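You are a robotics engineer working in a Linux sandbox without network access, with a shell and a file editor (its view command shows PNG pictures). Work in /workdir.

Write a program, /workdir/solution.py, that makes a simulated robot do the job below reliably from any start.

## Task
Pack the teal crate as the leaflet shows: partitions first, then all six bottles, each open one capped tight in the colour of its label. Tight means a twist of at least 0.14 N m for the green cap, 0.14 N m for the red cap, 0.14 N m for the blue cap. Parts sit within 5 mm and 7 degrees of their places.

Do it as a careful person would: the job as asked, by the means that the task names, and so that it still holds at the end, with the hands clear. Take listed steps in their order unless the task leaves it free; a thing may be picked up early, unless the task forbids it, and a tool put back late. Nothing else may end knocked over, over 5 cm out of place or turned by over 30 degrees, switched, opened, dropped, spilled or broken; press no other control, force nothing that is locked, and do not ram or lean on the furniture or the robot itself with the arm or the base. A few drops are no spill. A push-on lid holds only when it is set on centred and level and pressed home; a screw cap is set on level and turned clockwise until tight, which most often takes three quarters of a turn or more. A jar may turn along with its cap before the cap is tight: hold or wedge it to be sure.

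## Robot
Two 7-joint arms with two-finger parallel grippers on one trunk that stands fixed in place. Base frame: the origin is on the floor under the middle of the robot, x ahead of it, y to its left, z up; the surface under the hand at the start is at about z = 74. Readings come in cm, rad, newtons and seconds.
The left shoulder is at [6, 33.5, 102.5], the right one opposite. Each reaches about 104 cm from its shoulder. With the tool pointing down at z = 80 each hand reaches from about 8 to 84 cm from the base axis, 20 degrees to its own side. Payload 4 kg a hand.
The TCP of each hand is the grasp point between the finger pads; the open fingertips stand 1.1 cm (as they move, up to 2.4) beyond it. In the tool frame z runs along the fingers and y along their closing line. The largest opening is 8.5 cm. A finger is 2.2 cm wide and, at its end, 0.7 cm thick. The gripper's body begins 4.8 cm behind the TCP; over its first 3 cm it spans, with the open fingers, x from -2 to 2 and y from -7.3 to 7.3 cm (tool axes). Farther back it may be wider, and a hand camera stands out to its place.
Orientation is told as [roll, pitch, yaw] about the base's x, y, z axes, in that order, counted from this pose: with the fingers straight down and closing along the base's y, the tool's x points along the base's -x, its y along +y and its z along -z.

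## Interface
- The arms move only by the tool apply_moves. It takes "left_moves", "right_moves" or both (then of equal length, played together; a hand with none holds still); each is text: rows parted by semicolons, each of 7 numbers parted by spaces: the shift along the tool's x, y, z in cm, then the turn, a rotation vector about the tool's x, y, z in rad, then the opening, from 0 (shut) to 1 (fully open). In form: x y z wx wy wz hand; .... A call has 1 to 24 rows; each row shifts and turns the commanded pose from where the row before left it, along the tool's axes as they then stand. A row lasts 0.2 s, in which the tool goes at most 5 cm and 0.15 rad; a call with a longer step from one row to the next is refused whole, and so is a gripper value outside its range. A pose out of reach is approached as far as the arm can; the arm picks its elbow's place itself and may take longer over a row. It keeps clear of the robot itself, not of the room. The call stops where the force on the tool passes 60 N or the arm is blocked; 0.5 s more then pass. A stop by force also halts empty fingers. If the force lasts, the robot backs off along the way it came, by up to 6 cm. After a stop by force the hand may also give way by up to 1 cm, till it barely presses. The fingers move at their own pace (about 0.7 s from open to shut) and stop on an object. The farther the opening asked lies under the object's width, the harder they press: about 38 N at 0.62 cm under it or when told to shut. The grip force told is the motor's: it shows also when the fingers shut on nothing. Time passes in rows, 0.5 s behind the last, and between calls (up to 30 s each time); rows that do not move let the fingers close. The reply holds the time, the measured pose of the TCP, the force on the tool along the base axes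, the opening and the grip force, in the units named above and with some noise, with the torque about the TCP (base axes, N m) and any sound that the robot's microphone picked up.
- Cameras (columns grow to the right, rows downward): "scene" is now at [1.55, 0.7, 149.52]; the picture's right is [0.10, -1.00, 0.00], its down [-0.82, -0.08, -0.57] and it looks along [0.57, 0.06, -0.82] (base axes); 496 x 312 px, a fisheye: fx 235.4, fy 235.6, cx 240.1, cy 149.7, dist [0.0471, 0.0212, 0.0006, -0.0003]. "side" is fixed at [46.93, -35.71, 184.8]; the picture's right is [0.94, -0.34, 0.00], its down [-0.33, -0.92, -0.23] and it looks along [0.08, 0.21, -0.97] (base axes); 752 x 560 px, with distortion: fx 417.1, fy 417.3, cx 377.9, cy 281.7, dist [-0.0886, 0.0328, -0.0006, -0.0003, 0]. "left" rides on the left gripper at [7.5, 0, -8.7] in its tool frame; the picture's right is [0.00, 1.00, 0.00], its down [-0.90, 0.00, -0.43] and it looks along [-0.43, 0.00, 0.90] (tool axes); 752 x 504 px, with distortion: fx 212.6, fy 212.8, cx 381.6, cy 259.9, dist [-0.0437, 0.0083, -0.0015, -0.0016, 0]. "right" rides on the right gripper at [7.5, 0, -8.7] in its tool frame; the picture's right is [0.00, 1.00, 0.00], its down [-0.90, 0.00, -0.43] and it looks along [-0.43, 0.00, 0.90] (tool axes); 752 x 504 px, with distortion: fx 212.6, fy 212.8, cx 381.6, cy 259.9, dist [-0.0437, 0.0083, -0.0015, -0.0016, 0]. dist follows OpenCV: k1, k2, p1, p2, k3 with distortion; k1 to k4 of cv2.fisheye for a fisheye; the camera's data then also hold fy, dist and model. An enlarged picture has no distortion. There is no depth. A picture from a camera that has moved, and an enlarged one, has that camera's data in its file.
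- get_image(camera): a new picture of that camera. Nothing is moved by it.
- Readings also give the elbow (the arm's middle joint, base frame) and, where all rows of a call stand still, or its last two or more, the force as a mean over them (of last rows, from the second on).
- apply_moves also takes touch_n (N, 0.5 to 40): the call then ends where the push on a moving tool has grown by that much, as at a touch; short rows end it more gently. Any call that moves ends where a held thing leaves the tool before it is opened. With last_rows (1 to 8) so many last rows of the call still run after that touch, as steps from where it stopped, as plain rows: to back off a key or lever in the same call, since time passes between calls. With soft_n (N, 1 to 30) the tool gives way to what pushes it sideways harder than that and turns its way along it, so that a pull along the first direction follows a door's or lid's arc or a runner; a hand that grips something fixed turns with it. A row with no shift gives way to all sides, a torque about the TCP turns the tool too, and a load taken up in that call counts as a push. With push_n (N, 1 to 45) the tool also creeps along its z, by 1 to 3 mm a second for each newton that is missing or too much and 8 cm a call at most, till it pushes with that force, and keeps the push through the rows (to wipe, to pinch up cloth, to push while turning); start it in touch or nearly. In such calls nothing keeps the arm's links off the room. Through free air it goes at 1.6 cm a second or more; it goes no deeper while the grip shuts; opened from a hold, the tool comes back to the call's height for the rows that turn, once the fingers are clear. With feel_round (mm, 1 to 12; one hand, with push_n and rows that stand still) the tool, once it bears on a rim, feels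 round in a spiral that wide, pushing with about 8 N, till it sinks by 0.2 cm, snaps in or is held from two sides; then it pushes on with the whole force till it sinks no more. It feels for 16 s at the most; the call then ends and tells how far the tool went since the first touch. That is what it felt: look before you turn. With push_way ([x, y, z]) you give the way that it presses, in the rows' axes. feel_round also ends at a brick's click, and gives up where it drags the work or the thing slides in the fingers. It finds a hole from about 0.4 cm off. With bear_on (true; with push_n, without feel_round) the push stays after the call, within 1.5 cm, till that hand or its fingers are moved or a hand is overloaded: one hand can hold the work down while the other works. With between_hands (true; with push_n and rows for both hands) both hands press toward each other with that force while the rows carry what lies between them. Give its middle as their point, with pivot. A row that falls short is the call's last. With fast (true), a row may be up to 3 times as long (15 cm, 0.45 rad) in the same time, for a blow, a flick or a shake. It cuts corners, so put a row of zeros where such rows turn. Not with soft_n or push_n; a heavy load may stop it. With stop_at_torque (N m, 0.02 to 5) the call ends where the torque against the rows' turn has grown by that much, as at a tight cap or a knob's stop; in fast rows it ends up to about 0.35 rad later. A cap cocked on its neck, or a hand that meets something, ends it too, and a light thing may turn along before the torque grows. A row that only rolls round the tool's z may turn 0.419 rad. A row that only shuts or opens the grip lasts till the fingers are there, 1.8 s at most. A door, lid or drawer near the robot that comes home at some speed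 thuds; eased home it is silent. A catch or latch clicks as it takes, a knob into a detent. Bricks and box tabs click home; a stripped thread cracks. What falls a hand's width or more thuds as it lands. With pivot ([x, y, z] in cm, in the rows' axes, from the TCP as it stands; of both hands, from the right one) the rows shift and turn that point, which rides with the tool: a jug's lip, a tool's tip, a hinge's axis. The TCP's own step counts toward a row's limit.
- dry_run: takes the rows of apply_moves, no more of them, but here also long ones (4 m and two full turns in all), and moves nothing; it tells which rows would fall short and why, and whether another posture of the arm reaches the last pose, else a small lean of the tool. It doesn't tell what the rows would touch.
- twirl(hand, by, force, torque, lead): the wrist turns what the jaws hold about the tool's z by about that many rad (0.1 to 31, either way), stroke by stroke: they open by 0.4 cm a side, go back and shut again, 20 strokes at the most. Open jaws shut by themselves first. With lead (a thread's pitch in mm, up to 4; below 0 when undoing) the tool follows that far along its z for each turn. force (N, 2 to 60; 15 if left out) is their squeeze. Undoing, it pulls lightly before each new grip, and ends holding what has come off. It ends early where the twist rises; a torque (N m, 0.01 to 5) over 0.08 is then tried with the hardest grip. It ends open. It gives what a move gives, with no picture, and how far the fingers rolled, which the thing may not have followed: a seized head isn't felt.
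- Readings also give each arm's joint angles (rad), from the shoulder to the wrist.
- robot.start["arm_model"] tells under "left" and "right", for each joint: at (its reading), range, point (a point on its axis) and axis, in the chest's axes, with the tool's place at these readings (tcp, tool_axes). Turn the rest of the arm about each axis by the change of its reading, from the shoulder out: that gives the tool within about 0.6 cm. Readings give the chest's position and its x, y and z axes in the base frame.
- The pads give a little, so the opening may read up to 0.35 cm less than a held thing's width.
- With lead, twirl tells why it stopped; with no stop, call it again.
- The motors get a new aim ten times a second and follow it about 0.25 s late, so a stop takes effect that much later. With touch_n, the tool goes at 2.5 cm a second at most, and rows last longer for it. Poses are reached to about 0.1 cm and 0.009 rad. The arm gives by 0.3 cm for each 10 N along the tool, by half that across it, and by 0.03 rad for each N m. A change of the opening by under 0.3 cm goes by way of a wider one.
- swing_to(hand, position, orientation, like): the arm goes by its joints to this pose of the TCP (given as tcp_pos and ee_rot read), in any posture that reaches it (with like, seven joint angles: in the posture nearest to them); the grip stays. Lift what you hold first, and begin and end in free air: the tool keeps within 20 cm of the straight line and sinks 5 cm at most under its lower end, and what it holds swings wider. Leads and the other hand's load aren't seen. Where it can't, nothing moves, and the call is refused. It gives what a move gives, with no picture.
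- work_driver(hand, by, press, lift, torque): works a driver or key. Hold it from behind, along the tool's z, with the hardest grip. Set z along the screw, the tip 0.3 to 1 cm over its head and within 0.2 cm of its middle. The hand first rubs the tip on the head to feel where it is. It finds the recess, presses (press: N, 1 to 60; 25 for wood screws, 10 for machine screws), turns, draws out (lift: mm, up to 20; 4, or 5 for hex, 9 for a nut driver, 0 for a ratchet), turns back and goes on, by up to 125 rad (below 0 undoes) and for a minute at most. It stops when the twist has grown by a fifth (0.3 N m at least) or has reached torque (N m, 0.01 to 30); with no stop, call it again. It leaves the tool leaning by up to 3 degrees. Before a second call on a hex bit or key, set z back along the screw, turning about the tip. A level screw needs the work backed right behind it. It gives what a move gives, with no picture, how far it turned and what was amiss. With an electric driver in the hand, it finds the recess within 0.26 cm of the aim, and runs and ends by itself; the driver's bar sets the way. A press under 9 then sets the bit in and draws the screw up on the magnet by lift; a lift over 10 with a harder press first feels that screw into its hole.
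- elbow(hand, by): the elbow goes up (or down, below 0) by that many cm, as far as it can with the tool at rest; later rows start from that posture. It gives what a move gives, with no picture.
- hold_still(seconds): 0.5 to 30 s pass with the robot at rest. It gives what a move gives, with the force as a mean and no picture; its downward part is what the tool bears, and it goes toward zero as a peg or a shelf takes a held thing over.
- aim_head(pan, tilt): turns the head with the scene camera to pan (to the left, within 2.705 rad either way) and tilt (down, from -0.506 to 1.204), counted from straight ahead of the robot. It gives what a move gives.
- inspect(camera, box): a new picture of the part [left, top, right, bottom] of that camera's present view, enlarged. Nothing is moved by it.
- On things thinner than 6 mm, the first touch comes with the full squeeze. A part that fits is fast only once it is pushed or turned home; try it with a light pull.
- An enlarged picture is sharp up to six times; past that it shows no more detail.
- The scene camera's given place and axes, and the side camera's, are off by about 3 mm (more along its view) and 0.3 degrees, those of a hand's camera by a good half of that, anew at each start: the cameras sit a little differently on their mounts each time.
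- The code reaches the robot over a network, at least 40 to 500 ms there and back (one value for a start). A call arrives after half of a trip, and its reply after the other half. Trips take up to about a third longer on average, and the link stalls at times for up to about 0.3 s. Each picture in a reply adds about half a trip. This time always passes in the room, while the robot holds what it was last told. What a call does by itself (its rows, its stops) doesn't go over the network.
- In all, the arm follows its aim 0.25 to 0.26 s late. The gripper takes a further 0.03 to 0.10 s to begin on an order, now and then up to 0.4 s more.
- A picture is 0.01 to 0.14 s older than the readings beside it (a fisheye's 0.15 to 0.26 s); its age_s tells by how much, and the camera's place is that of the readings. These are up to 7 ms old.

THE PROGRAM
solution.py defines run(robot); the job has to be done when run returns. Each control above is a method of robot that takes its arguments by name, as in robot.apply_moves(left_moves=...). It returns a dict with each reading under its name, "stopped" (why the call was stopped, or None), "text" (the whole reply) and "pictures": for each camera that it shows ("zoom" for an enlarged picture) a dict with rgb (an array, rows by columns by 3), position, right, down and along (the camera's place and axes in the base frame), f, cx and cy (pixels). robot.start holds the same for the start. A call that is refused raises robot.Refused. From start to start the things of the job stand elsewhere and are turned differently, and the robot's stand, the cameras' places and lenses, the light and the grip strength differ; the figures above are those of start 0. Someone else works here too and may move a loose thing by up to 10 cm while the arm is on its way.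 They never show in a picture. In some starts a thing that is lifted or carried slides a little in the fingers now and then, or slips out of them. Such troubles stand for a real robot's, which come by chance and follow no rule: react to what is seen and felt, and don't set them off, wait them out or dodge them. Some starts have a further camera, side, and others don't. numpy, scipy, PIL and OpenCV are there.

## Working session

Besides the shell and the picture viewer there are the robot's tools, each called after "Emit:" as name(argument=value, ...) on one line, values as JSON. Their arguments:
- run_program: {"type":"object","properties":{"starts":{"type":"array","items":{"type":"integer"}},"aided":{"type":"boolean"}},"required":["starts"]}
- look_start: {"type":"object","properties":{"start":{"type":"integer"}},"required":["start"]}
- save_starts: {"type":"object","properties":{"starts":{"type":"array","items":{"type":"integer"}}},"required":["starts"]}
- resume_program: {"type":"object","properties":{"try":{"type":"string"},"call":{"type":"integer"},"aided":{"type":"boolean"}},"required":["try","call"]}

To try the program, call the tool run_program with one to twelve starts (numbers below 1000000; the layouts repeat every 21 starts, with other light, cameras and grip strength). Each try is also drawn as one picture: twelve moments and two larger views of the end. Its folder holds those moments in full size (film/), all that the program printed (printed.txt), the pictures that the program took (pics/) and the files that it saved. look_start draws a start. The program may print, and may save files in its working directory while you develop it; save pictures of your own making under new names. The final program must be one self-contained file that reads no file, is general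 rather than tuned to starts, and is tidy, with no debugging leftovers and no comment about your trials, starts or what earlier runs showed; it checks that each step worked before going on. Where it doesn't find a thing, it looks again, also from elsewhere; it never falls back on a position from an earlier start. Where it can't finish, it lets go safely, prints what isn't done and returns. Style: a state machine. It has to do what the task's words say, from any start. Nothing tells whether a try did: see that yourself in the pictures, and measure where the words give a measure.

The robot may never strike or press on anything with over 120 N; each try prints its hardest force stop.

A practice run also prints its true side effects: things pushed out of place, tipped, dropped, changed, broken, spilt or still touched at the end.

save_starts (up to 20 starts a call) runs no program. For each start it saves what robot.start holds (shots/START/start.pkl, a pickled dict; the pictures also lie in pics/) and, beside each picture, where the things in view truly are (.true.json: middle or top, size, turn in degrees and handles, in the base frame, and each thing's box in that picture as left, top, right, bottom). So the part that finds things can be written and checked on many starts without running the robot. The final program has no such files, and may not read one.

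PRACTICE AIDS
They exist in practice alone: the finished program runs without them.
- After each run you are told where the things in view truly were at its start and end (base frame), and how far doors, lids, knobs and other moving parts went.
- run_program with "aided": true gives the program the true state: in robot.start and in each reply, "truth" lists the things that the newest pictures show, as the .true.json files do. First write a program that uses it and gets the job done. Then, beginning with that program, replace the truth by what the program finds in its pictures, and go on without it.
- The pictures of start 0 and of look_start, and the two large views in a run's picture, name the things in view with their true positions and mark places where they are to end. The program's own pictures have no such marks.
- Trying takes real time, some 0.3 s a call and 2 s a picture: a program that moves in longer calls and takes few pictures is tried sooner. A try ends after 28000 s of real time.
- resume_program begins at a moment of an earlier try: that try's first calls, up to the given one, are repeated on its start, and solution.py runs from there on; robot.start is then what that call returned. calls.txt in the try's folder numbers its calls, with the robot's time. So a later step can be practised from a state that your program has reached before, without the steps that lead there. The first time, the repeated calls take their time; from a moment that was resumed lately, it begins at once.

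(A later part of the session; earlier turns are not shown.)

```bash
cd /workdir && ls && ls src runs dev 2>/dev/null; cat build.sh; wc -l src/*.py; cat src/1_model.py
```

```text
build.sh
dev
pics
runs
shots
solution.py
src
src_aided_v1
src_v2
start0
tmp
truth.py
dev:
aided_eyes.py
base0.py
collect.py
colstat.py
dims.py
dims2.py
kin_test.py
logs.py
mont.py
rect.py
t2.py
t3.py
t_kin.py
t_plan.py
v1.py
v10.py
v2.py
v3.py
v4.py
v5.py
v6.py
v7.py
v8.py
v9.py
vis.py

runs:
002_start0
003_start3
004_start0
005_start0
006_start0
007_start7
008_start7
009_start7
010_start7
011_start7
012_start7
013_start7
014_start0
015_start0
015_start1
015_start2
017_start21
017_start22
017_start23
017_start24
017_start25
017_start26
017_start27
017_start28
017_start29
017_start30
017_start31

src:
1_model.py
2_arm.py
3_sight.py
3b_eyes.py
4_plan.py
5_job.py
#!/bin/sh
# ./build.sh [dev files...]
cd /workdir && cat src/1_model.py src/2_arm.py src/3_sight.py src/3b_eyes.py src/4_plan.py src/5_job.py "$@" > solution.py && python -c "import ast;ast.parse(open('solution.py').read())" && wc -l solution.py
  289 src/1_model.py
  218 src/2_arm.py
  250 src/3_sight.py
  193 src/3b_eyes.py
  289 src/4_plan.py
  466 src/5_job.py
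 1705 total
"""Packs the teal sauce crate as its leaflet shows: partitions, capped bottles, open bottles, caps.

Lengths are in cm, angles in rad. A pose is (x, y, z, roll, pitch, yaw) in the base frame; a frame is its
4 x 4 matrix. A thing's frame lies in the middle of its foot. A hand's frame lies in its TCP, with x pointing
away from its camera, y along the closing line and z up towards the wrist.
"""
import itertools
from dataclasses import dataclass

import cv2
import numpy as np
from scipy import ndimage
from scipy.sparse.csgraph import dijkstra
from scipy.spatial.transform import Rotation

TABLE = 74.0
CLEAR = TABLE + 16.2            # whatever is above this passes over every bottle, also those in the crate
ALOFT = TABLE + 24.0            # a hand that swings at this height stays above every bottle
CRATE_FLOOR, CRATE_RIM = 0.5, 6.8
PITCH = 5.4                     # from one cell of the crate to the next
PLATE_HEIGHT, PLATE_THICKNESS = 6.0, 0.3
GROOVE_FLOOR, GROOVES = 0.6, (-3.8, 0.0, 3.8)
CAP_RADIUS, CAP_HEIGHT = 1.6, 1.6
CAP_LOOSE, CAP_HOME = 13.0, 12.7        # height of a cap's foot on its bottle, set on and screwed down
FULL_OPENING = 8.5
TURN = 2 * np.pi

# Name, colour of the contents, colour of label and cap, cell (column, row), whether it comes capped.
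BOTTLES = (
    ("ketchup", "dark red", "white", (-1, 1), True),
    ("fish sauce", "brown", "yellow", (0, 1), True),
    ("chilli sauce", "orange", "black", (1, 1), True),
    ("vinegar", "cream", "green", (-1, -1), False),
    ("soy sauce", "black", "red", (0, -1), False),
    ("cooking oil", "gold", "blue", (1, -1), False),
)


# ---------------------------------------------------------------------------------------------- geometry

def frame(pose):
    pose = np.asarray(pose, float)
    flat = pose.reshape(-1, 6)
    result = np.tile(np.eye(4), (len(flat), 1, 1))
    result[:, :3, :3] = Rotation.from_euler("xyz", flat[:, 3:]).as_matrix()
    result[:, :3, 3] = flat[:, :3]
    return result.reshape(pose.shape[:-1] + (4, 4))


def at(x=0.0, y=0.0, z=0.0, roll=0.0, pitch=0.0, yaw=0.0):
    """Frames from pose parts, which may be arrays."""
    return frame(np.stack(np.broadcast_arrays(x, y, z, roll, pitch, yaw), -1))


def pose_of(frames):
    angles = Rotation.from_matrix(frames[..., :3, :3].reshape(-1, 3, 3)).as_euler("xyz")
    return np.concatenate([frames[..., :3, 3], angles.reshape(frames.shape[:-2] + (3,))], -1)


def carried(frames, points):
    """Points given in the frames' axes, in the axes that the frames are given in."""
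    return points @ np.swapaxes(frames[..., :3, :3], -1, -2) + frames[..., None, :3, 3]


def lifted(poses, rise):
    result = np.array(poses, float)
    result[..., 2] += rise
    return result


def nudged(frames, changes, pivots=None):
    """The frames after changes that are given in the pivots' axes, or else in level axes at the frames."""
    if pivots is None:
        pivots = at(*np.moveaxis(frames[..., :3, 3], -1, 0), yaw=np.arctan2(-frames[..., 0, 1], frames[..., 1, 1]))
    return pivots @ frame(changes) @ np.linalg.inv(pivots) @ frames


def wrapped(angle):
    return (angle + np.pi) % TURN - np.pi


def norm(vectors):
    return np.linalg.norm(vectors, axis=-1)


def distance(before, after):
    """How far a thing has moved, with a turn counted at 8 cm from its middle."""
    return norm(after[..., :3, 3] - before[..., :3, 3]) + 8 * norm(after[..., :3, 0] - before[..., :3, 0])


def ring(radius, z, count=12):
    angles = np.arange(count) * TURN / count
    return np.stack([radius * np.cos(angles), radius * np.sin(angles), np.full(count, z)], 1)


def grid(*axes):
    return np.array(list(itertools.product(*axes)), float)


def outline(half_x, half_y, z, spacing=0.7):
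    xs, ys = (np.linspace(-half, half, int(2 * half / spacing) + 2) for half in (half_x, half_y))
    return np.vstack([grid(xs, (-half_y, half_y), [z]), grid((-half_x, half_x), ys, [z])])


def fingertips(opening):
    """How far the fingertips stand beyond the TCP; the fingers swing on an arc."""
    return np.sqrt(5.75 ** 2 - (opening / 2 - 0.57) ** 2) - 3.3


def hand_boxes(opening):
    """The half of a hand with y > 0 as boxes, each with its span in x, y and z."""
    pad, tip = opening / 2, -fingertips(opening)
    return np.array([
        [(-1.1, 1.1), (pad, pad + 0.75), (tip, tip + 0.6)],
        [(-1.1, 1.1), (pad, pad + 1.3), (tip + 0.6, tip + 3.75)],
        [(-2.0, 2.0), (pad, min(pad + 3.5, 7.3)), (tip + 3.7, 4.8)],
        [(-2.2, 2.2), (0.0, 6.3 + pad / 4), (4.8, 7.8)],
        [(-4.4, 5.7), (0.0, 4.6), (7.8, 35.0)],
        [(-9.7, -3.7), (0.0, 2.2), (8.3, 11.7)],
        [(-7.5, 0.0), (0.0, 4.6), (15.0, 18.5)],
    ])


def hand_skin(opening, spacing=1.0):
    """Points along the edges of a hand's boxes."""
    points = []
    for box in hand_boxes(opening):
        for axis, (low, high) in enumerate(box):
            spans = list(box)
            spans[axis] = np.linspace(low, high, int((high - low) / spacing) + 2)
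            points.append(grid(*spans))
    points = np.vstack(points)
    return np.vstack([points, points * (1, -1, 1)])


def clearance(poses, opening, obstacles):
    """The gap between a hand at each of the poses and the nearest obstacle point or the table."""
    frames, boxes = frame(poses), hand_boxes(opening)
    corners = hand_skin(opening, spacing=100)
    gaps = carried(frames, corners)[..., 2].min(-1) - TABLE + 0.5
    for index, inverse in enumerate(np.linalg.inv(frames)):
        local = carried(inverse, obstacles)
        local = local[(norm(local[:, :2]) < 12) & (local[:, 2] > -4.5)]
        if len(local):
            local[:, 1] = abs(local[:, 1])
            outside = abs(local[:, None] - boxes.mean(2)) - np.ptp(boxes, axis=2) / 2
            gap = norm(np.maximum(outside, 0)) + np.minimum(outside.max(2), 0)
            gaps[index] = min(gaps[index], gap.min())
    return gaps


# ------------------------------------------------------------------------------------------------ things

BOARD = at(y=6.7, z=13.25, roll=1.103)      # the middle of the leaflet, which leans back from its front edge


@dataclass
class Piece:
    """A convex piece of a thing, of one colour."""
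    colour: str
    corners: np.ndarray
    spots: np.ndarray           # points that show its colour
    facing: np.ndarray = None   # the way each spot faces, if another piece may hide it


def block(colour, half_x, half_y, low, high, spacing=3.0):
    spots = [outline(half_x - 0.1, half_y - 0.1, z, spacing) for z in (low, high)]
    return Piece(colour, grid((-half_x, half_x), (-half_y, half_y), (low, high)), np.vstack(spots))


def turned(colour, *profile):
    """A round piece from the radii and heights of its profile."""
    radii, heights = np.transpose(profile)
    slope = (radii[0] - radii[-1]) / np.ptp(heights)
    spots = [ring(np.interp(z, heights, radii) - 0.1, z, 9) for z in (heights[0] + 0.6, heights[-1] - 0.6)]
    return Piece(colour, np.vstack([ring(*point, 48) for point in profile]), np.vstack(spots),
                 np.tile(ring(1, slope, 9), (2, 1)))


def cap_piece(colour, foot):
    corners = [ring(radius, foot + z, 48) for radius, z in ((1.58, 0.05), (1.58, 1.43), (1.48, 1.58))]
    return Piece(colour, np.vstack(corners), np.vstack([ring(1.3, foot + z, 7) for z in (0.2, 1.5)]))


@dataclass(eq=False)
class Thing:
    name: str
    kind: str                   # leaflet, crate, holder, plate, bottle or cap
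    colour: str                 # of a bottle: that of its label
    contents: str = ""
    length: float = 0.0
    capped: bool = False
    seat: np.ndarray = None     # its place in the crate's frame
    bottle: "Thing" = None      # the bottle that a cap belongs on
    frame: np.ndarray = None    # where it was last seen
    base: "Thing" = None        # the crate or holder that it stands in
    tight: bool = False
    failures: int = 0

    @property
    def position(self):
        return self.frame[:3, 3]

    @property
    def packed(self):
        return self.base is not None and self.base.kind == "crate"

    @property
    def round(self):
        return self.kind in ("bottle", "cap")

    @property
    def width(self):
        """What the gripper reads when it holds the thing."""
        if self.kind == "plate":
            return PLATE_THICKNESS
        return 2.5 if self.kind == "bottle" and not self.capped else 3.15

    def pieces(self):
        """What a camera sees of the thing."""
        if self.kind == "leaflet":
            return [Piece("paper", carried(BOARD, outline(21.0, 14.85, 0, 100)), carried(BOARD, outline(20.4, 14.3, 0, 3)))]
        if self.kind == "crate":
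            return [block("teal", 8.18, 5.44, 0.0, 6.7), block("teal", 9.46, 3.56, 6.18, 6.58),
                    block("teal", 8.16, 5.68, 6.13, 6.66), block("teal", 8.16, 5.68, 0.25, 0.8)]
        if self.kind == "holder":
            return [Piece("wood", grid((-8.47, 8.47), (-5.47, 5.47), (0.0, 1.98)),
                          grid(np.linspace(-8.1, 8.1, 10), (-5.1, -2.7, -1.1, 1.1, 2.7, 5.1), [2.0]))]
        if self.kind == "plate":
            return [block("tan", self.length / 2 - 0.02, PLATE_THICKNESS / 2, 5.84, 5.84, spacing=0.4)]
        if self.kind == "cap":
            return [cap_piece(self.colour, 0.0)]
        return [turned(self.contents, (2.15, 0.5), (2.25, 4.15)), turned(self.colour, (2.32, 4.15), (2.32, 7.92)),
                turned(self.contents, (2.28, 7.92), (2.02, 9.0), (1.58, 10.35))
                ] + [cap_piece(self.colour, CAP_HOME)] * self.capped

    def solids(self):
        return [carried(self.frame, piece.corners) for piece in self.pieces()]

    def surroundings(self, margin):
        """The corners of a box round the thing."""
        corners = np.vstack([piece.corners for piece in self.pieces()])
        low, high = corners.min(0) - margin, corners.max(0) + margin
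        return carried(self.frame, grid((low[0], high[0]), (low[1], high[1]), (0, high[2] - margin)))

    def skin(self):
        """Points on the thing that a hand has to stay clear of."""
        if self.kind == "leaflet":
            points = [carried(BOARD, grid(np.linspace(-22, 22, 25), np.linspace(-15, 15.5, 18), [0.7]))]
        elif self.kind == "crate":
            points = [outline(8.25, 5.7, z) for z in (CRATE_RIM, 3.5)] + [
                outline(7.95, 5.25, CRATE_RIM), grid((-9.5, 9.5), np.linspace(-3.6, 3.6, 9), [6.2]),
                grid((-3.2, -2.2, 2.2, 3.2), (-4.65, 4.65), [6.1]), grid((-7.35, 7.35), (-0.5, 0.5), [6.1])]
        elif self.kind == "holder":
            points = [grid(np.linspace(-8.5, 8.5, 18), np.linspace(-5.5, 5.5, 12), [2.0])]
        elif self.kind == "plate":
            points = [outline(self.length / 2, PLATE_THICKNESS / 2, z, 0.5) for z in (PLATE_HEIGHT, 4.5)]
        elif self.kind == "cap":
            points = [ring(radius, z) for radius, z in ((0.7, 1.6), (1.6, 1.6), (1.6, 0.8), (1.6, 0.0))]
        else:
            neck = ((0.7, 14.3), (1.6, 14.3), (1.6, 12.7)) if self.capped else ((1.3, 14.0), (1.5, 12.4))
            body = ((1.4, 11.0), (1.8, 10.0), (2.1, 9.0), (2.3, 7.8), (2.3, 5.2), (2.3, 2.6))
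            points = [ring(radius, z) for radius, z in neck + body]
        return carried(self.frame, np.vstack(points))


def skins(things, *but):
    """The points that a hand has to stay clear of, from all things whose place is known but the given ones."""
    return np.vstack([np.zeros((1, 3))] + [thing.skin() for thing in things
                                           if thing.frame is not None and thing not in but])


def parts_list():
    """The partitions, bottles and caps, in the leaflet's order."""
    plates = [Thing("long partition", "plate", "tan", length=15.6, seat=at(z=CRATE_FLOOR))] + [
        Thing(f"{which} short partition", "plate", "tan", length=10.2,
              seat=at(x=side * PITCH / 2, z=CRATE_FLOOR, yaw=np.pi / 2))
        for which, side in (("first", -1), ("second", 1))]
    bottles = [Thing(f"{name} bottle", "bottle", label, contents, capped=capped,
                     seat=at(column * PITCH, row * PITCH / 2, CRATE_FLOOR))
               for name, contents, label, (column, row), capped in BOTTLES]
    caps = [Thing(f"{bottle.colour} cap", "cap", bottle.colour, bottle=bottle, seat=bottle.seat @ at(z=CAP_HOME))
            for bottle in bottles if not bottle.capped]
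    return plates + bottles + caps


class Trouble(Exception):
    """A step did not work out."""
```

```bash
cd /workdir && cat src/2_arm.py src/3_sight.py
```

```text
# -------------------------------------------------------------------------------------------------- arms

class Arm:
    """One arm: its readings, its moves, and a model of its joints to rehearse moves with."""

    TO_TOOL = np.array([-1.0, 1.0, -1.0])       # from the hand's axes to those of the rows
    UPRIGHT = np.array([0.0, 0.5, 0.0, 1.3, 0.0, np.pi - 1.8, 0.0])
    WRIST = 30.95                               # from the TCP to the wrist

    def __init__(self, robot, name, readings):
        self.robot, self.name, self.readings = robot, name, readings
        self.side = 1 if name == "left" else -1
        model = readings["arm_model"][name]
        chest = np.eye(4)
        chest[:3, :3], chest[:3, 3] = np.transpose(readings["chest axes"]), readings["chest position"]
        self.zero, self.limits = np.array(model["at"]), np.array(model["range"])
        self.points = carried(chest, np.array(model["point"]))
        self.axes = np.array(model["axis"]) @ chest[:3, :3].T
        self.axes /= norm(self.axes)[:, None]
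        self.end = np.eye(4)
        self.end[:3, :3], self.end[:3, 3] = np.transpose(model["tool_axes"]) * self.TO_TOOL, model["tcp"]
        self.end = chest @ self.end
        self.shoulder = self.points[1]
        self.aim = self.unwound(self.reading("tcp_pos", "ee_rot"), self.joints)
        self.opening = FULL_OPENING
        self.load = self.hold = None            # the thing in the hand, and the hand's frame in that thing's frame
        self.rest = self.unwound([40.0, 44.0 * self.side, TABLE + 36, 0.0, -0.4, -1.0 * self.side])
        self.rest_joints = self.posture(self.rest)

    # Readings

    def reading(self, *names):
        return np.hstack([self.readings[f"{self.name}_{name}"] for name in names])

    @property
    def joints(self):
        return self.reading("joint angles")

    @property
    def width(self):
        return self.reading("grip_width")[0]

    @property
    def pose(self):
        return self.near_aim(self.reading("tcp_pos", "ee_rot"))

    @property
    def holding(self):
        """Whether the fingers stand as far apart as the load is wide."""
        return bool(self.load) and abs(self.width - self.load.width) < (0.17 if self.load.kind == "plate" else 0.35)

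    def near_aim(self, pose):
        """The same pose with its yaw within half a turn of the present aim."""
        return np.append(pose[:5], self.aim[5] + wrapped(pose[5] - self.aim[5]))

    def unwound(self, poses, joints=None):
        """The same poses with the yaw that keeps the last joint within its range, or that goes with its angle."""
        poses = np.array(poses, float)
        out = poses[..., :3] - self.shoulder
        middle = np.arctan2(out[..., 1], out[..., 0]) + np.pi - (0 if joints is None else self.side * joints[6])
        poses[..., 5] = middle + wrapped(poses[..., 5] - middle)
        return poses

    # Model

    def chain(self, joints):
        """For each set of joint angles: the hand's frame, and a point on each joint's axis and its direction."""
        total = np.tile(np.eye(4), (len(joints), 1, 1))
        points, axes = np.empty((2, len(joints), 7, 3))
        for index, (point, axis) in enumerate(zip(self.points, self.axes)):
            points[:, index], axes[:, index] = total[:, :3, :3] @ point + total[:, :3, 3], total[:, :3, :3] @ axis
            step = np.tile(np.eye(4), (len(joints), 1, 1))
            step[:, :3, :3] = Rotation.from_rotvec(np.outer(joints[:, index] - self.zero[index], axis)).as_matrix()
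            step[:, :3, 3] = point - step[:, :3, :3] @ point
            total = total @ step
        return total @ self.end, points, axes

    def links(self, joints):
        """Points along the arm from its shoulder to its gripper, for each set of joint angles."""
        points = self.chain(joints.reshape(-1, 7))[1][:, (1, 3, 5, 6)]
        points = [points[:, :-1] + share * np.diff(points, axis=1) for share in np.linspace(0, 1, 6)]
        return np.concatenate(points, 1).reshape(joints.shape[:-1] + (-1, 3))

    def follow(self, joints, goals):
        """One step of least joint motion towards the goal frames, and how far off they were."""
        hand, points, axes = self.chain(joints)
        jacobian = np.concatenate([np.cross(axes, hand[:, None, :3, 3] - points) / 100, axes], 2)
        turn = Rotation.from_matrix(goals[:, :3, :3] @ np.swapaxes(hand[:, :3, :3], 1, 2)).as_rotvec()
        error = np.hstack([(goals[:, :3, 3] - hand[:, :3, 3]) / 100, turn])
        weights = np.linalg.solve(np.swapaxes(jacobian, 1, 2) @ jacobian + 3e-5 * np.eye(6), error[..., None])
        return joints + np.clip((jacobian @ weights)[..., 0], -0.5, 0.5), 100 * norm(error)

    def rehearse(self, routes, joints=None):
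        """Plays routes of poses through, from the given joint angles or else from an elbow-up posture.

        Returns the joint angles at each pose and each route's strain, infinite where the arm cannot follow.
        """
        count = len(routes)
        from_upright = joints is None
        joints = np.tile(self.UPRIGHT if from_upright else joints, (count, 1))
        last = self.unwound(pose_of(self.chain(joints[:1])[0]), joints[0])
        postures, room = [], np.full((count, 7), np.inf)
        for goal in np.swapaxes(routes, 0, 1):
            way = goal - last
            steps = int(max(norm(way[:, :3]).max() / 7, abs(way[:, 3:]).max() / 0.35)) + 1
            for share in np.append(np.arange(1, steps + 1) / steps, [1, 1]):
                goals = frame(last + share * way)
                joints, miss = self.follow(self.follow(joints, goals)[0], goals)
                if postures or (not from_upright and share > 0.3) or share == 1:
                    room = np.minimum(room, np.minimum(joints - self.limits[:, 0], self.limits[:, 1] - joints))
            room[miss > 0.1] = 0
            postures.append(joints)
            last = goal
        strain = 12 * (np.maximum(0.5 - room, 0) ** 2).sum(1)
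        return np.stack(postures, 1), np.where(room.min(1) > 0.13, strain, np.inf)

    def posture(self, pose):
        """Joint angles for the pose, with the elbow up."""
        postures, strain = self.rehearse(pose[None, None])
        if np.isinf(strain[0]):
            raise Trouble(f"the {self.name} hand does not reach {pose[:3].round()}")
        return postures[0, 0]

    def aloft(self, poses, rise=0.0):
        """The poses at a height from which the arm may swing, and higher by at least the given rise."""
        return self.eased(lifted(poses, np.maximum(ALOFT - poses[..., 2], rise)))

    def eased(self, poses, reach=70.5):
        """The poses, tipped outwards about the TCP as far as it takes to bring the wrist within reach."""
        frames = frame(poses)
        out = frames[..., :3, 3] - self.shoulder
        axis = np.cross(out, (0, 0, 1))
        axis /= norm(axis)[..., None]
        for _ in range(40):
            too_far = norm(out + self.WRIST * frames[..., :3, 2]) > reach
            if not too_far.any():
                break
            tip = Rotation.from_rotvec((0.02 * too_far[..., None] * axis).reshape(-1, 3)).as_matrix()
            frames[..., :3, :3] = tip.reshape(frames.shape[:-2] + (3, 3)) @ frames[..., :3, :3]
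        result = pose_of(frames)
        result[..., 5] = poses[..., 5] + wrapped(result[..., 5] - poses[..., 5])
        return result

    # Moves

    def call(self, control, **arguments):
        reply = getattr(self.robot, control)(**arguments)
        self.readings.update(reply)
        if self.load:
            self.load.frame = frame(self.pose) @ np.linalg.inv(self.hold)
        return reply

    def move(self, *poses, pace=2.5, spin=0.13, opening=None, **options):
        """Goes through the poses by so many cm and rad a row (pace may be one for each). Tells why it stopped."""
        path = [self.aim]
        for pose, step in zip(poses, np.broadcast_to(pace, len(poses))):
            way = pose - path[-1]
            count = int(max(norm(way[:3]) / step, norm(way[3:]) / spin)) + 1
            path += list(path[-1] + np.outer(np.arange(1, count + 1) / count, way))
        if opening is not None:
            self.opening = opening
        frames = frame(path)
        steps = np.linalg.inv(frames[:-1]) @ frames[1:]
        rows = np.column_stack([steps[:, :3, 3] * self.TO_TOOL,
                                Rotation.from_matrix(steps[:, :3, :3]).as_rotvec() * self.TO_TOOL,
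                                np.full(len(steps), self.opening / FULL_OPENING)])
        for first in range(0, len(rows), 24):
            text = ";".join(" ".join(f"{value:.5f}" for value in row) for row in rows[first:first + 24])
            stopped = self.call("apply_moves", **{f"{self.name}_moves": text}, **options)["stopped"]
            self.aim = path[min(first + 24, len(rows))]
            if stopped:
                self.resync(path[first:first + 25])
                return stopped
        if "push_n" in options or norm((self.pose - self.aim)[:3]) > 0.6:
            self.aim = self.pose
        return None

    def resync(self, path):
        """Takes the measured pose, which lies somewhere on the path, as the aim."""
        self.aim = min(path, key=lambda pose: abs(wrapped(pose[5] - self.pose[5])))
        self.aim = self.pose

    def go(self, *poses, **options):
        """A move through free air that has to arrive."""
        stopped = self.move(*poses, **options)
        if stopped or norm((self.pose - poses[-1])[:3]) > 1.0:
            raise Trouble(f"the {self.name} hand did not get through: {stopped or 'out of reach'}")

    def settle(self, pose, tolerance=0.05):
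        """Goes to the pose and takes out what error is left."""
        self.go(pose, pace=1.0)
        for _ in range(3):
            self.wait()
            error = pose - self.pose
            if norm(error[:3]) + 5 * norm(error[3:]) < 2 * tolerance:
                break
            self.move(self.aim + 0.8 * error)
            self.aim = np.array(pose)

    def grip(self, opening):
        return self.move(self.aim, opening=opening)

    def wait(self, seconds=0.5):
        self.call("hold_still", seconds=seconds)

    def swing(self, pose, joints):
        """Goes by the joints into the given posture."""
        try:
            self.call("swing_to", hand=self.name, position=pose[:3].tolist(),
                      orientation=wrapped(pose[3:]).tolist(), like=joints.tolist())
        except self.robot.Refused as refusal:
            raise Trouble(f"the {self.name} arm cannot swing there: {refusal}")
        self.aim = self.unwound(pose, self.joints)
        if norm((self.pose - self.aim)[:3]) > 1.0:
            self.aim = self.unwound(self.pose, self.joints)
            raise Trouble(f"the {self.name} arm did not end its swing")


# ------------------------------------------------------------------------------------------------- sight

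# Hue and its tolerance in degrees, then the ranges of saturation and brightness, with the table as white.
COLOURS = {
    "teal": (176, 17, (0.25, 2), (0.1, 2)),
    "green": (129, 20, (0.25, 2), (0.2, 2)),
    "blue": (220, 20, (0.25, 2), (0.2, 2)),
    "red": (0, 10, (0.4, 2), (0.35, 2)),
    "yellow": (51, 12, (0.4, 2), (0.5, 2)),
    "white": (0, 180, (-1, 0.14), (0.75, 3)),
    "paper": (0, 180, (-1, 0.14), (1.15, 3)),
    "black": (0, 180, (-1, 0.14), (-1, 0.48)),
    "dark red": (2, 9, (0.27, 0.65), (0.35, 1.1)),
    "brown": (19, 10, (0.17, 0.48), (0.3, 0.8)),
    "orange": (16, 7, (0.35, 2), (0.55, 2)),
    "cream": (52, 25, (0.07, 0.22), (0.6, 1.5)),
    "gold": (44, 8, (0.3, 0.75), (0.55, 2)),
    "wood": (32, 10, (0.2, 0.55), (0.15, 1.5)),
    "tan": (34, 11, (0.12, 0.27), (0.55, 1.5)),
}


def shades(rgb):
    """Colours as two parts of chroma and a brightness."""
    red, green, blue = np.moveaxis(rgb, -1, 0)
    return red - (green + blue) / 2, 0.866 * (green - blue), np.maximum(np.maximum(red, green), blue)


def likeness(rgb, colour):
    """From 0 to 1: how well the colours match the named one."""
    def within(value, span, soft):
        return np.clip(np.minimum(value - span[0], span[1] - value) / soft + 0.7, 0, 1)

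    hue, tolerance, saturation, brightness = COLOURS[colour]
    reddish, yellowish, bright = shades(rgb)
    off_hue = abs(wrapped(np.arctan2(yellowish, reddish) - np.radians(hue)))
    return (within(np.degrees(off_hue), (-180, tolerance + 2), 8) * within(bright, brightness, 0.15)
            * within(np.hypot(reddish, yellowish) / (bright + 0.1), saturation, 0.06))


def camera_frame(data):
    result = np.eye(4)
    result[:3] = np.column_stack([data["right"], data["down"], data["along"], data["position"]])
    return result


class Picture:
    """An enlarged picture with its camera, and maps of what the robot and other things hide in it."""

    def __init__(self, data, camera, robot_solids):
        self.camera, self.focal, self.middle = camera, data["f"], np.array([data["cx"], data["cy"]])
        self.rgb = np.float32(data["rgb"])
        self.size = np.array(self.rgb.shape[1::-1])
        self.blind = self.painted(robot_solids, lambda corners: 1.0) > 0
        self.hide_behind([])
        self.maps = {}

    def project(self, points):
        local = (points - self.camera[:3, 3]) @ self.camera[:3, :3]
        return local[..., :2] / np.maximum(local[..., 2:], 1) * self.focal + self.middle

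    def nearness(self, points):
        return 1 / (1 + norm(points[..., :2] - self.camera[:2, 3]))

    def painted(self, solids, value):
        """A map of the highest value of the convex solids that cover each pixel."""
        image = np.zeros(self.rgb.shape[:2], np.float32)
        for corners in sorted(solids, key=value):
            if ((corners - self.camera[:3, 3]) @ self.camera[:3, 2]).min() > 0.3:
                hull = cv2.convexHull(np.int32(np.clip(self.project(corners), -3e4, 3e4)))
                cv2.fillConvexPoly(image, hull, value(corners))
        return cv2.dilate(image, np.ones((7, 7)))

    def hide_behind(self, solids):
        """Seen from above, a solid can only hide what lies lower than its top and beyond its near side."""
        self.tops = self.painted(solids, lambda corners: corners[:, 2].max())
        self.fronts = self.painted(solids, lambda corners: self.nearness(
            np.clip(self.camera[:3, 3], corners.min(0), corners.max(0))))

    def read(self, image, points):
        """The image's values where the points show, and whether they do show."""
        pixels = np.rint(self.project(points)).astype(int)
        inside = np.clip(pixels, 3, self.size - 4)
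        place = inside[..., 1], inside[..., 0]
        hidden = (self.tops[place] > points[..., 2] + 0.45) & (self.fronts[place] > self.nearness(points))
        return image[place], (inside == pixels).all(-1) & ~hidden & ~self.blind[place]

    def table_colour(self):
        """The colour of the bare table, or None if too little of it shows."""
        colours, shown = self.read(self.rgb, grid(np.arange(42, 86, 0.7), np.arange(-54, 48, 0.7), [TABLE]))
        bright = colours.mean(1)
        grey = shown & (np.ptp(colours, axis=1) < 0.22 * bright) & (bright > 70)
        if grey.sum() < 25:
            return None
        return np.median(colours[grey & (bright >= np.percentile(bright[grey], 40))], 0)

    def colour_map(self, colour):
        if colour not in self.maps:
            self.maps[colour] = cv2.blur(likeness(self.rgb, colour), (3, 3))
        return self.maps[colour]

    def contour(self, pieces, place):
        """Points on the outlines that show of the pieces, the way out in the picture, and the colours either side."""
        pieces = sorted(pieces, key=lambda piece: norm(carried(place, piece.corners).mean(0) - self.camera[:3, 3]))
        polygons = []
        for piece in pieces:
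            pixels = self.project(carried(place, piece.corners))
            order = cv2.convexHull(np.float32(pixels), returnPoints=False)[:, 0]
            sides = np.roll(pixels[order], -1, 0) - pixels[order]
            outwards = sides[:, ::-1] * (1, -1) / (norm(sides)[:, None] + 1e-9)
            polygons.append((piece.corners[order], norm(sides), outwards, (outwards * pixels[order]).sum(1)))
        found, names = [], np.array([piece.colour for piece in pieces])
        plain = len(set(names)) == 1
        for index, (corners, lengths, outwards, _) in enumerate(polygons):
            counts = np.clip(lengths // 4, 8 if len(lengths) == 4 else 1, 40).astype(int)
            side = np.repeat(np.arange(len(counts)), counts)
            share = np.concatenate([(np.arange(count) + 0.5) / count for count in counts])[:, None]
            points = corners[side] * (1 - share) + np.roll(corners, -1, 0)[side] * share
            shown = self.read(self.blind, carried(place, points))[1]
            beside = self.project(carried(place, points)) + 0.5 * outwards[side]
            within = np.array([(beside @ normals.T < limits).all(1) for _, _, normals, limits in polygons])
            within[index] = False
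            shown &= ~within[:None if plain else index].any(0)
            colours = np.where(within.any(0), names[within.argmax(0)], "")
            colours = np.column_stack([np.full(len(side), names[index]), colours])
            found.append((points[shown], outwards[side][shown], colours[shown]))
        return [np.concatenate(part) for part in zip(*found)]

    def edges(self, pixels, outwards, colours, reach):
        """Along a line across each outline point: how far out each step in colour lies, and how well it fits."""
        offsets = np.arange(-reach - 5.0, reach + 6)
        lines = pixels[:, None] + offsets[:, None] * outwards[:, None]
        rgb = np.mean([cv2.remap(self.rgb, np.float32(lines + shift * outwards[:, None, ::-1] * (1, -1)), None,
                                 cv2.INTER_LINEAR, borderMode=cv2.BORDER_REPLICATE) for shift in (-1.5, 0, 1.5)], 0)
        reddish, yellowish, bright = shades(rgb)
        slopes = ndimage.gaussian_filter1d([reddish, yellowish, 0.7 * rgb.mean(2)], 1.0, axis=2, order=1)
        step = np.linalg.norm(slopes, axis=0)
        before, after = np.roll(step, 1, 1), np.roll(step, -1, 1)
        peak = (step > before) & (step >= after) & (abs(offsets) <= reach)
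        like = np.zeros_like(step)
        for sign, names in zip((1, -1), colours.T):
            for colour in set(names) - {""}:
                like[names == colour] += sign * likeness(rgb[names == colour], colour)
        like = ndimage.uniform_filter1d(like, 3, axis=1)
        leaves = np.clip(np.roll(like, 3, 1) - np.roll(like, -3, 1), 0, 1)
        contrast = (step / (bright + 0.2)) ** 2
        return (offsets + peak * (after - before) / (2 * (2 * step - before - after) + 1e-9),
                peak * contrast / (contrast + 0.02 ** 2) * (0.3 + 0.7 * leaves))


def colour_scores(pieces, frames, pictures):
    """From 0 to 1 for each frame: how well the pictures show the pieces' colours there. What is hidden counts 0.25."""
    scores = []
    for piece in pieces:
        points = carried(frames, piece.spots)
        matches, count, faced = np.zeros((3,) + points.shape[:2])
        for picture in pictures:
            like, shown = picture.read(picture.colour_map(piece.colour), points)
            facing = True
            if piece.facing is not None:
                ray = picture.camera[:3, 3] - points
                facing = (piece.facing @ np.swapaxes(frames[:, :3, :3], 1, 2) * ray).sum(2) > 0.15 * norm(ray)
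            matches, count, faced = matches + like * shown * facing, count + shown * facing, np.maximum(faced, facing)
        scores.append((((matches + 0.025) / (count + 0.1) * faced).sum(1) + 0.25) / (faced.sum(1) + 1))
    return np.prod(scores, 0) ** (1 / len(scores))


@dataclass
class Fit:
    change: np.ndarray
    error: np.ndarray           # of each part of the change
    quality: float              # from 0 to 1: how much of the outline lies on fitting edges
    points: int


def align(pieces, pictures, place, spread):
    """Lays the pieces' outlines on the pictures' edges.

    place(change, picture) gives the pieces' frame after a change, whose parts may be off by the given spread.
    """
    spread = np.array(spread, float)
    free = np.diag(spread)[spread > 0]
    amounts, fit = np.zeros(len(free)), Fit(0 * spread, spread, 0.0, 0)
    for share in (1.0, 0.15):
        lines = []
        for picture in pictures:
            now = place(amounts @ free, picture)
            points, outwards, colours = picture.contour(pieces, now)
            if len(points):
                pixels = picture.project(carried(now, points))
                moved = [picture.project(carried(place(amounts @ free + step / 100, picture), points)) for step in free]
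                lines.append((picture, pixels, outwards, colours, 100 * ((moved - pixels) * outwards).sum(2).T))
        if not lines:
            break
        slopes = np.vstack([line[-1] for line in lines])
        reach = int(np.clip(2 * share * norm(slopes).max(), 4, 70))
        offsets, strength = map(np.vstack, zip(*[line[0].edges(*line[1:4], reach) for line in lines]))
        width = max(reach / 12, 1.0)
        step = best_guess(slopes, strength, width) if share == 1 else 0 * amounts
        for sigma in np.geomspace(width + 1, 1.0, 6):
            match = strength * np.exp(-0.5 * ((offsets - (slopes @ step)[:, None]) / sigma) ** 2)
            weights = match / (match.sum(1, keepdims=True) + 0.3) / 4
            certainty = (slopes.T * weights.sum(1)) @ slopes + np.eye(len(free))
            step = np.linalg.solve(certainty, slopes.T @ (weights * offsets).sum(1) - amounts)
        amounts = amounts + step
        fit = Fit(amounts @ free, np.sqrt(np.diag(np.linalg.inv(certainty))) @ free,
                  match.max(1).sum() / (len(slopes) + 8), len(slopes))
    return fit


def best_guess(slopes, strength, width):
    """Out of many changes, the one that brings most outline points onto edges."""
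    table = ndimage.gaussian_filter1d(ndimage.maximum_filter1d(strength, int(2 * width) | 1, axis=1), width, axis=1)
    guesses = np.random.default_rng(0).normal(size=(1500, slopes.shape[1])) * np.linspace(0, 1.2, 1500)[:, None] ** 0.5
    columns = np.clip(np.rint(slopes @ guesses.T).astype(int) + table.shape[1] // 2, 0, table.shape[1] - 1)
    return guesses[(np.take_along_axis(table, columns, 1).sum(0) - 0.3 * norm(guesses) ** 2).argmax()]


@dataclass
class Sighting:
    frame: np.ndarray
    colour: float               # from 0 to 1: how well the colours fit
    fit: Fit

    @property
    def score(self):
        return self.colour * self.fit.quality


def sight(pieces, pictures, start, spread, pivot=None):
    """Where the pieces fit the pictures best, within the given spread of the frame."""
    fit = align(pieces, pictures, lambda change, _: nudged(start, change, pivot), spread)
    found = nudged(start, fit.change, pivot)
    return Sighting(found, colour_scores(pieces, found[None], pictures)[0], fit)


def seek(pieces, pictures, frames, spread):
    """Picks the most likely of many frames by colour, and the best of those by the outline."""
    noise = np.random.default_rng(0).normal(size=(80, 6)) * spread
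    scores, sightings = colour_scores(pieces, frames, pictures), []
    enough = 0.7 * scores.max()
    while len(sightings) < 4 and scores.max() >= enough:
        start = frames[scores.argmax()]
        scores[distance(frames, start) < 6 * max(spread)] = -1
        for share in (1.0, 0.5):
            near = nudged(start, share * noise)
            start = near[colour_scores(pieces, near, pictures).argmax()]
        sightings.append(sight(pieces, pictures, start, spread))
    return max(sightings, key=lambda sighting: sighting.score)
```

```bash
cd /workdir && cat src/3b_eyes.py
```

```text
def ring_middle(picture, point):
    """Where, near the point, lies the middle of the rings that a bottle's mouth shows from straight above."""
    offsets = np.arange(-0.6, 0.61, 0.03)
    middles = point + grid(offsets, offsets, [0])
    rings = np.array([ring(radius, 0, 28) for radius in np.arange(0.7, 1.7, 0.035)])
    colours = picture.read(cv2.GaussianBlur(picture.rgb, None, 1.5), middles[:, None, None] + rings)[0]
    steps = np.tanh(15 * np.diff(colours, axis=1)).mean(2)
    return middles[(steps ** 2).sum((1, 2)).argmax()]


# The least score with which a thing counts as seen, and how far from a frame its outline is looked for.
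SURE = {"leaflet": 0.15, "crate": 0.3, "holder": 0.2, "plate": 0.15, "bottle": 0.09, "cap": 0.25}
SPREAD = {"leaflet": (0.6, 0.6, 0, 0, 0, 0.04), "crate": (0.6, 0.6, 0, 0, 0, 0.06), "holder": (0.6, 0.6, 0, 0, 0, 0.06),
          "plate": (0.3, 0.1, 0, 0, 0, 0.005), "bottle": (0.4, 0.4, 0, 0, 0, 0), "cap": (0.4, 0.4, 0, 0, 0, 0)}
WORKSPACE = (38, 94), (-64, 58)


def places(thing, reach=None):
    """Frames on the table, all over it or within reach of the thing, so close together that none is missed."""
    step = 1.2 if thing.round else 2.0
    if reach is None:
        xs, ys = (np.arange(*span, step) for span in WORKSPACE)
    else:
        xs, ys = thing.position[:2, None] + step * np.arange(-(reach // step), reach // step + 1)
    yaw = -np.pi / 2 if thing.frame is None else pose_of(thing.frame)[5]
    x, y, yaw = grid(xs, ys, [0] if thing.round else yaw + np.arange(-6, 6) * np.pi / 12).T
    return at(x, y, TABLE, yaw=yaw)


class Eyes:
    """Takes the pictures and keeps the things' frames up to date."""

    def __init__(self, robot, arms, things):
        self.robot, self.arms, self.things = robot, {arm.name: arm for arm in arms}, things
        self.lenses = dict(robot.start["pictures"])
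        self.mounts = {arm.name: np.linalg.inv(frame(arm.pose)) @ camera_frame(self.lenses[arm.name]) for arm in arms}
        self.corrections = {arm.name: np.eye(4) for arm in arms}
        self.head_shift = np.zeros(3)
        self.table_colours = {}
        robot.aim_head(pan=0.0, tilt=0.9)
        self.lenses["scene"] = robot.get_image(camera="scene")["pictures"]["scene"]

    # Pictures

    def box(self, camera, points):
        """The part of a camera's view in which the points lie."""
        lens, arm = self.lenses[camera], self.arms.get(camera)
        local = carried(np.linalg.inv(frame(arm.pose) @ self.mounts[camera] if arm else camera_frame(lens)), points)
        radius = np.minimum(np.arctan2(norm(local[:, :2]), local[:, 2]), 1.2)
        if lens.get("model") != "fisheye":
            radius = np.tan(radius)
        radius *= 1 + lens["dist"][0] * radius ** 2 + lens["dist"][1] * radius ** 4
        pixels = local[:, :2] * (lens["f"] * radius / norm(local[:, :2]))[:, None] + (lens["cx"], lens["cy"])
        size = np.array(lens["rgb"].shape[1::-1]) - 1
        low = np.clip(pixels.min(0), 0, size - 40)
        return [int(value) for value in (*low, *np.clip(pixels.max(0), low + 40, size))]

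    def robot_solids(self, camera):
        """The parts of the robot that may be in a camera's way."""
        solids, cube = [], grid(*[(-6, 6)] * 3)
        for name, arm in self.arms.items():
            solids += [carried(frame(arm.pose), grid(*box) * (1, side, 1))
                       for box in hand_boxes(arm.width)[:4 if name == camera else None] for side in (1, -1)]
            if name != camera:
                solids += [point + cube for point in arm.links(arm.joints)]
        return solids

    def picture(self, camera, points):
        """An enlarged picture of the points, with its colours relative to the table's."""
        arm = self.arms.get(camera)
        data = (arm or self.arms["left"]).call("inspect", camera=camera, box=self.box(camera, points))["pictures"]["zoom"]
        place = camera_frame(data)
        if arm:
            mount = self.mounts[camera]
            place[:3, 3] = arm.pose[:3] + place[:3, :3] @ mount[:3, :3].T @ mount[:3, 3]
            place = place @ self.corrections[camera]
        else:
            place[:3, 3] += self.head_shift
        picture = Picture(data, place, self.robot_solids(camera))
        colour = picture.table_colour()
        if colour is not None:
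            self.table_colours[camera] = colour
        picture.rgb /= self.table_colours.get(camera, 170.0)
        return picture

    def overview(self, camera, ys=WORKSPACE[1]):
        return self.picture(camera, grid(np.linspace(*WORKSPACE[0], 5), np.linspace(*ys, 7), (TABLE, CLEAR)))

    def head_views(self):
        return [self.overview("scene", ys) for ys in ((WORKSPACE[1][0], 6), (-10, WORKSPACE[1][1]))]

    def mask(self, pictures, thing):
        """Marks what the other things hide of the given one."""
        solids = [solid for other in self.things for solid in (
            [] if other.frame is None or other in (thing, thing.bottle) or other.bottle and other.packed
            else other.solids())]
        for picture in pictures:
            picture.hide_behind(solids)

    # Calibration

    def calibrate_hand(self, arm, pictures, crate):
        """Finds how the hand's camera sits on its mount, from pictures of the crate from several sides."""
        def place(change, picture):
            return picture.camera @ np.linalg.inv(picture.camera @ frame(change[6:])) @ crate.frame @ frame(change[:6])

        self.mask(pictures, crate)
        fit = align(crate.pieces(), pictures, place, [0.3, 0.3, 0, 0, 0, 0.015] + [0.17] * 3 + [0.003] * 3)
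        if fit.quality < 0.6:
            raise Trouble(f"its pictures from the {arm.name} hand do not agree")
        self.corrections[arm.name] = self.corrections[arm.name] @ frame(fit.change[6:])
        self.put(crate, crate.frame @ frame(fit.change[:6]))

    def calibrate_head(self, crate):
        pictures = [self.picture("scene", crate.surroundings(8))]
        self.mask(pictures, crate)
        seen = seek(crate.pieces(), pictures, places(crate, 2), SPREAD["crate"])
        if seen.score > SURE["crate"]:
            self.head_shift += crate.position - seen.frame[:3, 3]

    # Finding things

    def put(self, thing, place):
        """Notes a thing's new frame; what stands in it has moved along."""
        for part in self.things:
            if part.base is thing:
                part.frame = place @ np.linalg.inv(thing.frame) @ part.frame
        thing.frame = place

    def find(self, thing, pictures, frames):
        """Looks for the thing near the given frames. Tells whether it is there."""
        self.mask(pictures, thing)
        return self.accept(thing, seek(thing.pieces(), pictures, frames, SPREAD[thing.kind]), SURE[thing.kind])

    def accept(self, thing, seen, least):
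        if seen.score > least:
            self.put(thing, seen.frame)
        return seen.score > least

    def find_plates(self, pictures, holder):
        """Finds the partitions that are not yet packed in the holder's grooves, the long one first."""
        grooves, plates = list(GROOVES), [thing for thing in self.things if thing.kind == "plate" and not thing.packed]
        for plate in plates:
            plate.frame = plate.base = None
        for plate in plates:
            self.mask(pictures, plate)
            room = 8.6 - plate.length / 2
            seen = {y: seek(plate.pieces(), pictures, holder.frame @ at(np.arange(-room, room, 0.2), y, GROOVE_FLOOR),
                            SPREAD["plate"]) for y in grooves}
            groove = max(seen, key=lambda y: seen[y].score)
            if self.accept(plate, seen[groove], 2 * SURE["plate"]):
                plate.base = holder
                grooves.remove(groove)

    def locate(self, arm, thing):
        """Looks closely at a thing where it is thought to be. Tells whether it is there."""
        if thing.base is None:
            return self.find(thing, [self.picture(arm.name, thing.surroundings(3))], places(thing, 2.5))
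        if thing.packed:
            pictures, least = [self.picture(arm.name, thing.surroundings(1.5))], SURE[thing.kind] / 2
        else:
            pictures, least = [self.picture(arm.name, thing.base.surroundings(2))], SURE[thing.kind]
            if not self.find(thing.base, pictures, places(thing.base, 2)):
                return False
        self.mask(pictures, thing)
        return self.accept(thing, sight(thing.pieces(), pictures, thing.frame, np.divide(SPREAD[thing.kind], 2)), least)

    def locate_mouth(self, arm, bottle):
        """Finds the mouth of an open bottle that stands right under the hand's camera."""
        mouth = bottle.position + (0, 0, 13.0)
        bottle.frame = at(*ring_middle(self.picture(arm.name, mouth + ring(3, 0)), mouth) - (0, 0, 13.0))

    def refresh(self, arm):
        """Looks over the table and follows the loose things that have been moved. Tells whether there were any."""
        pictures, moved = [self.overview("scene"), self.overview(arm.name)], False
        for thing in self.things:
            if thing.frame is not None and thing.base is None and thing is not arm.load:
                self.mask(pictures, thing)
                before, frames = thing.frame, places(thing, 12)
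                here, *around = colour_scores(thing.pieces(), np.vstack([before[None], frames]), pictures)
                if here < 0.8 * max(around) and self.find(thing, pictures, frames):
                    moved |= distance(before, thing.frame) > 1
        return moved

    def in_hand(self, arm):
        """The hand's frame in that of its load, as its camera sees it."""
        load, hand = arm.load, frame(arm.pose)
        pictures = [self.picture(arm.name, load.surroundings(1.5))]
        self.mask(pictures, load)
        seen = sight(load.pieces(), pictures, load.frame, (0.15, 0.03, 0.4, 0, 0.02, 0), hand @ at(z=-1.4))
        return np.linalg.inv(seen.frame) @ hand
```

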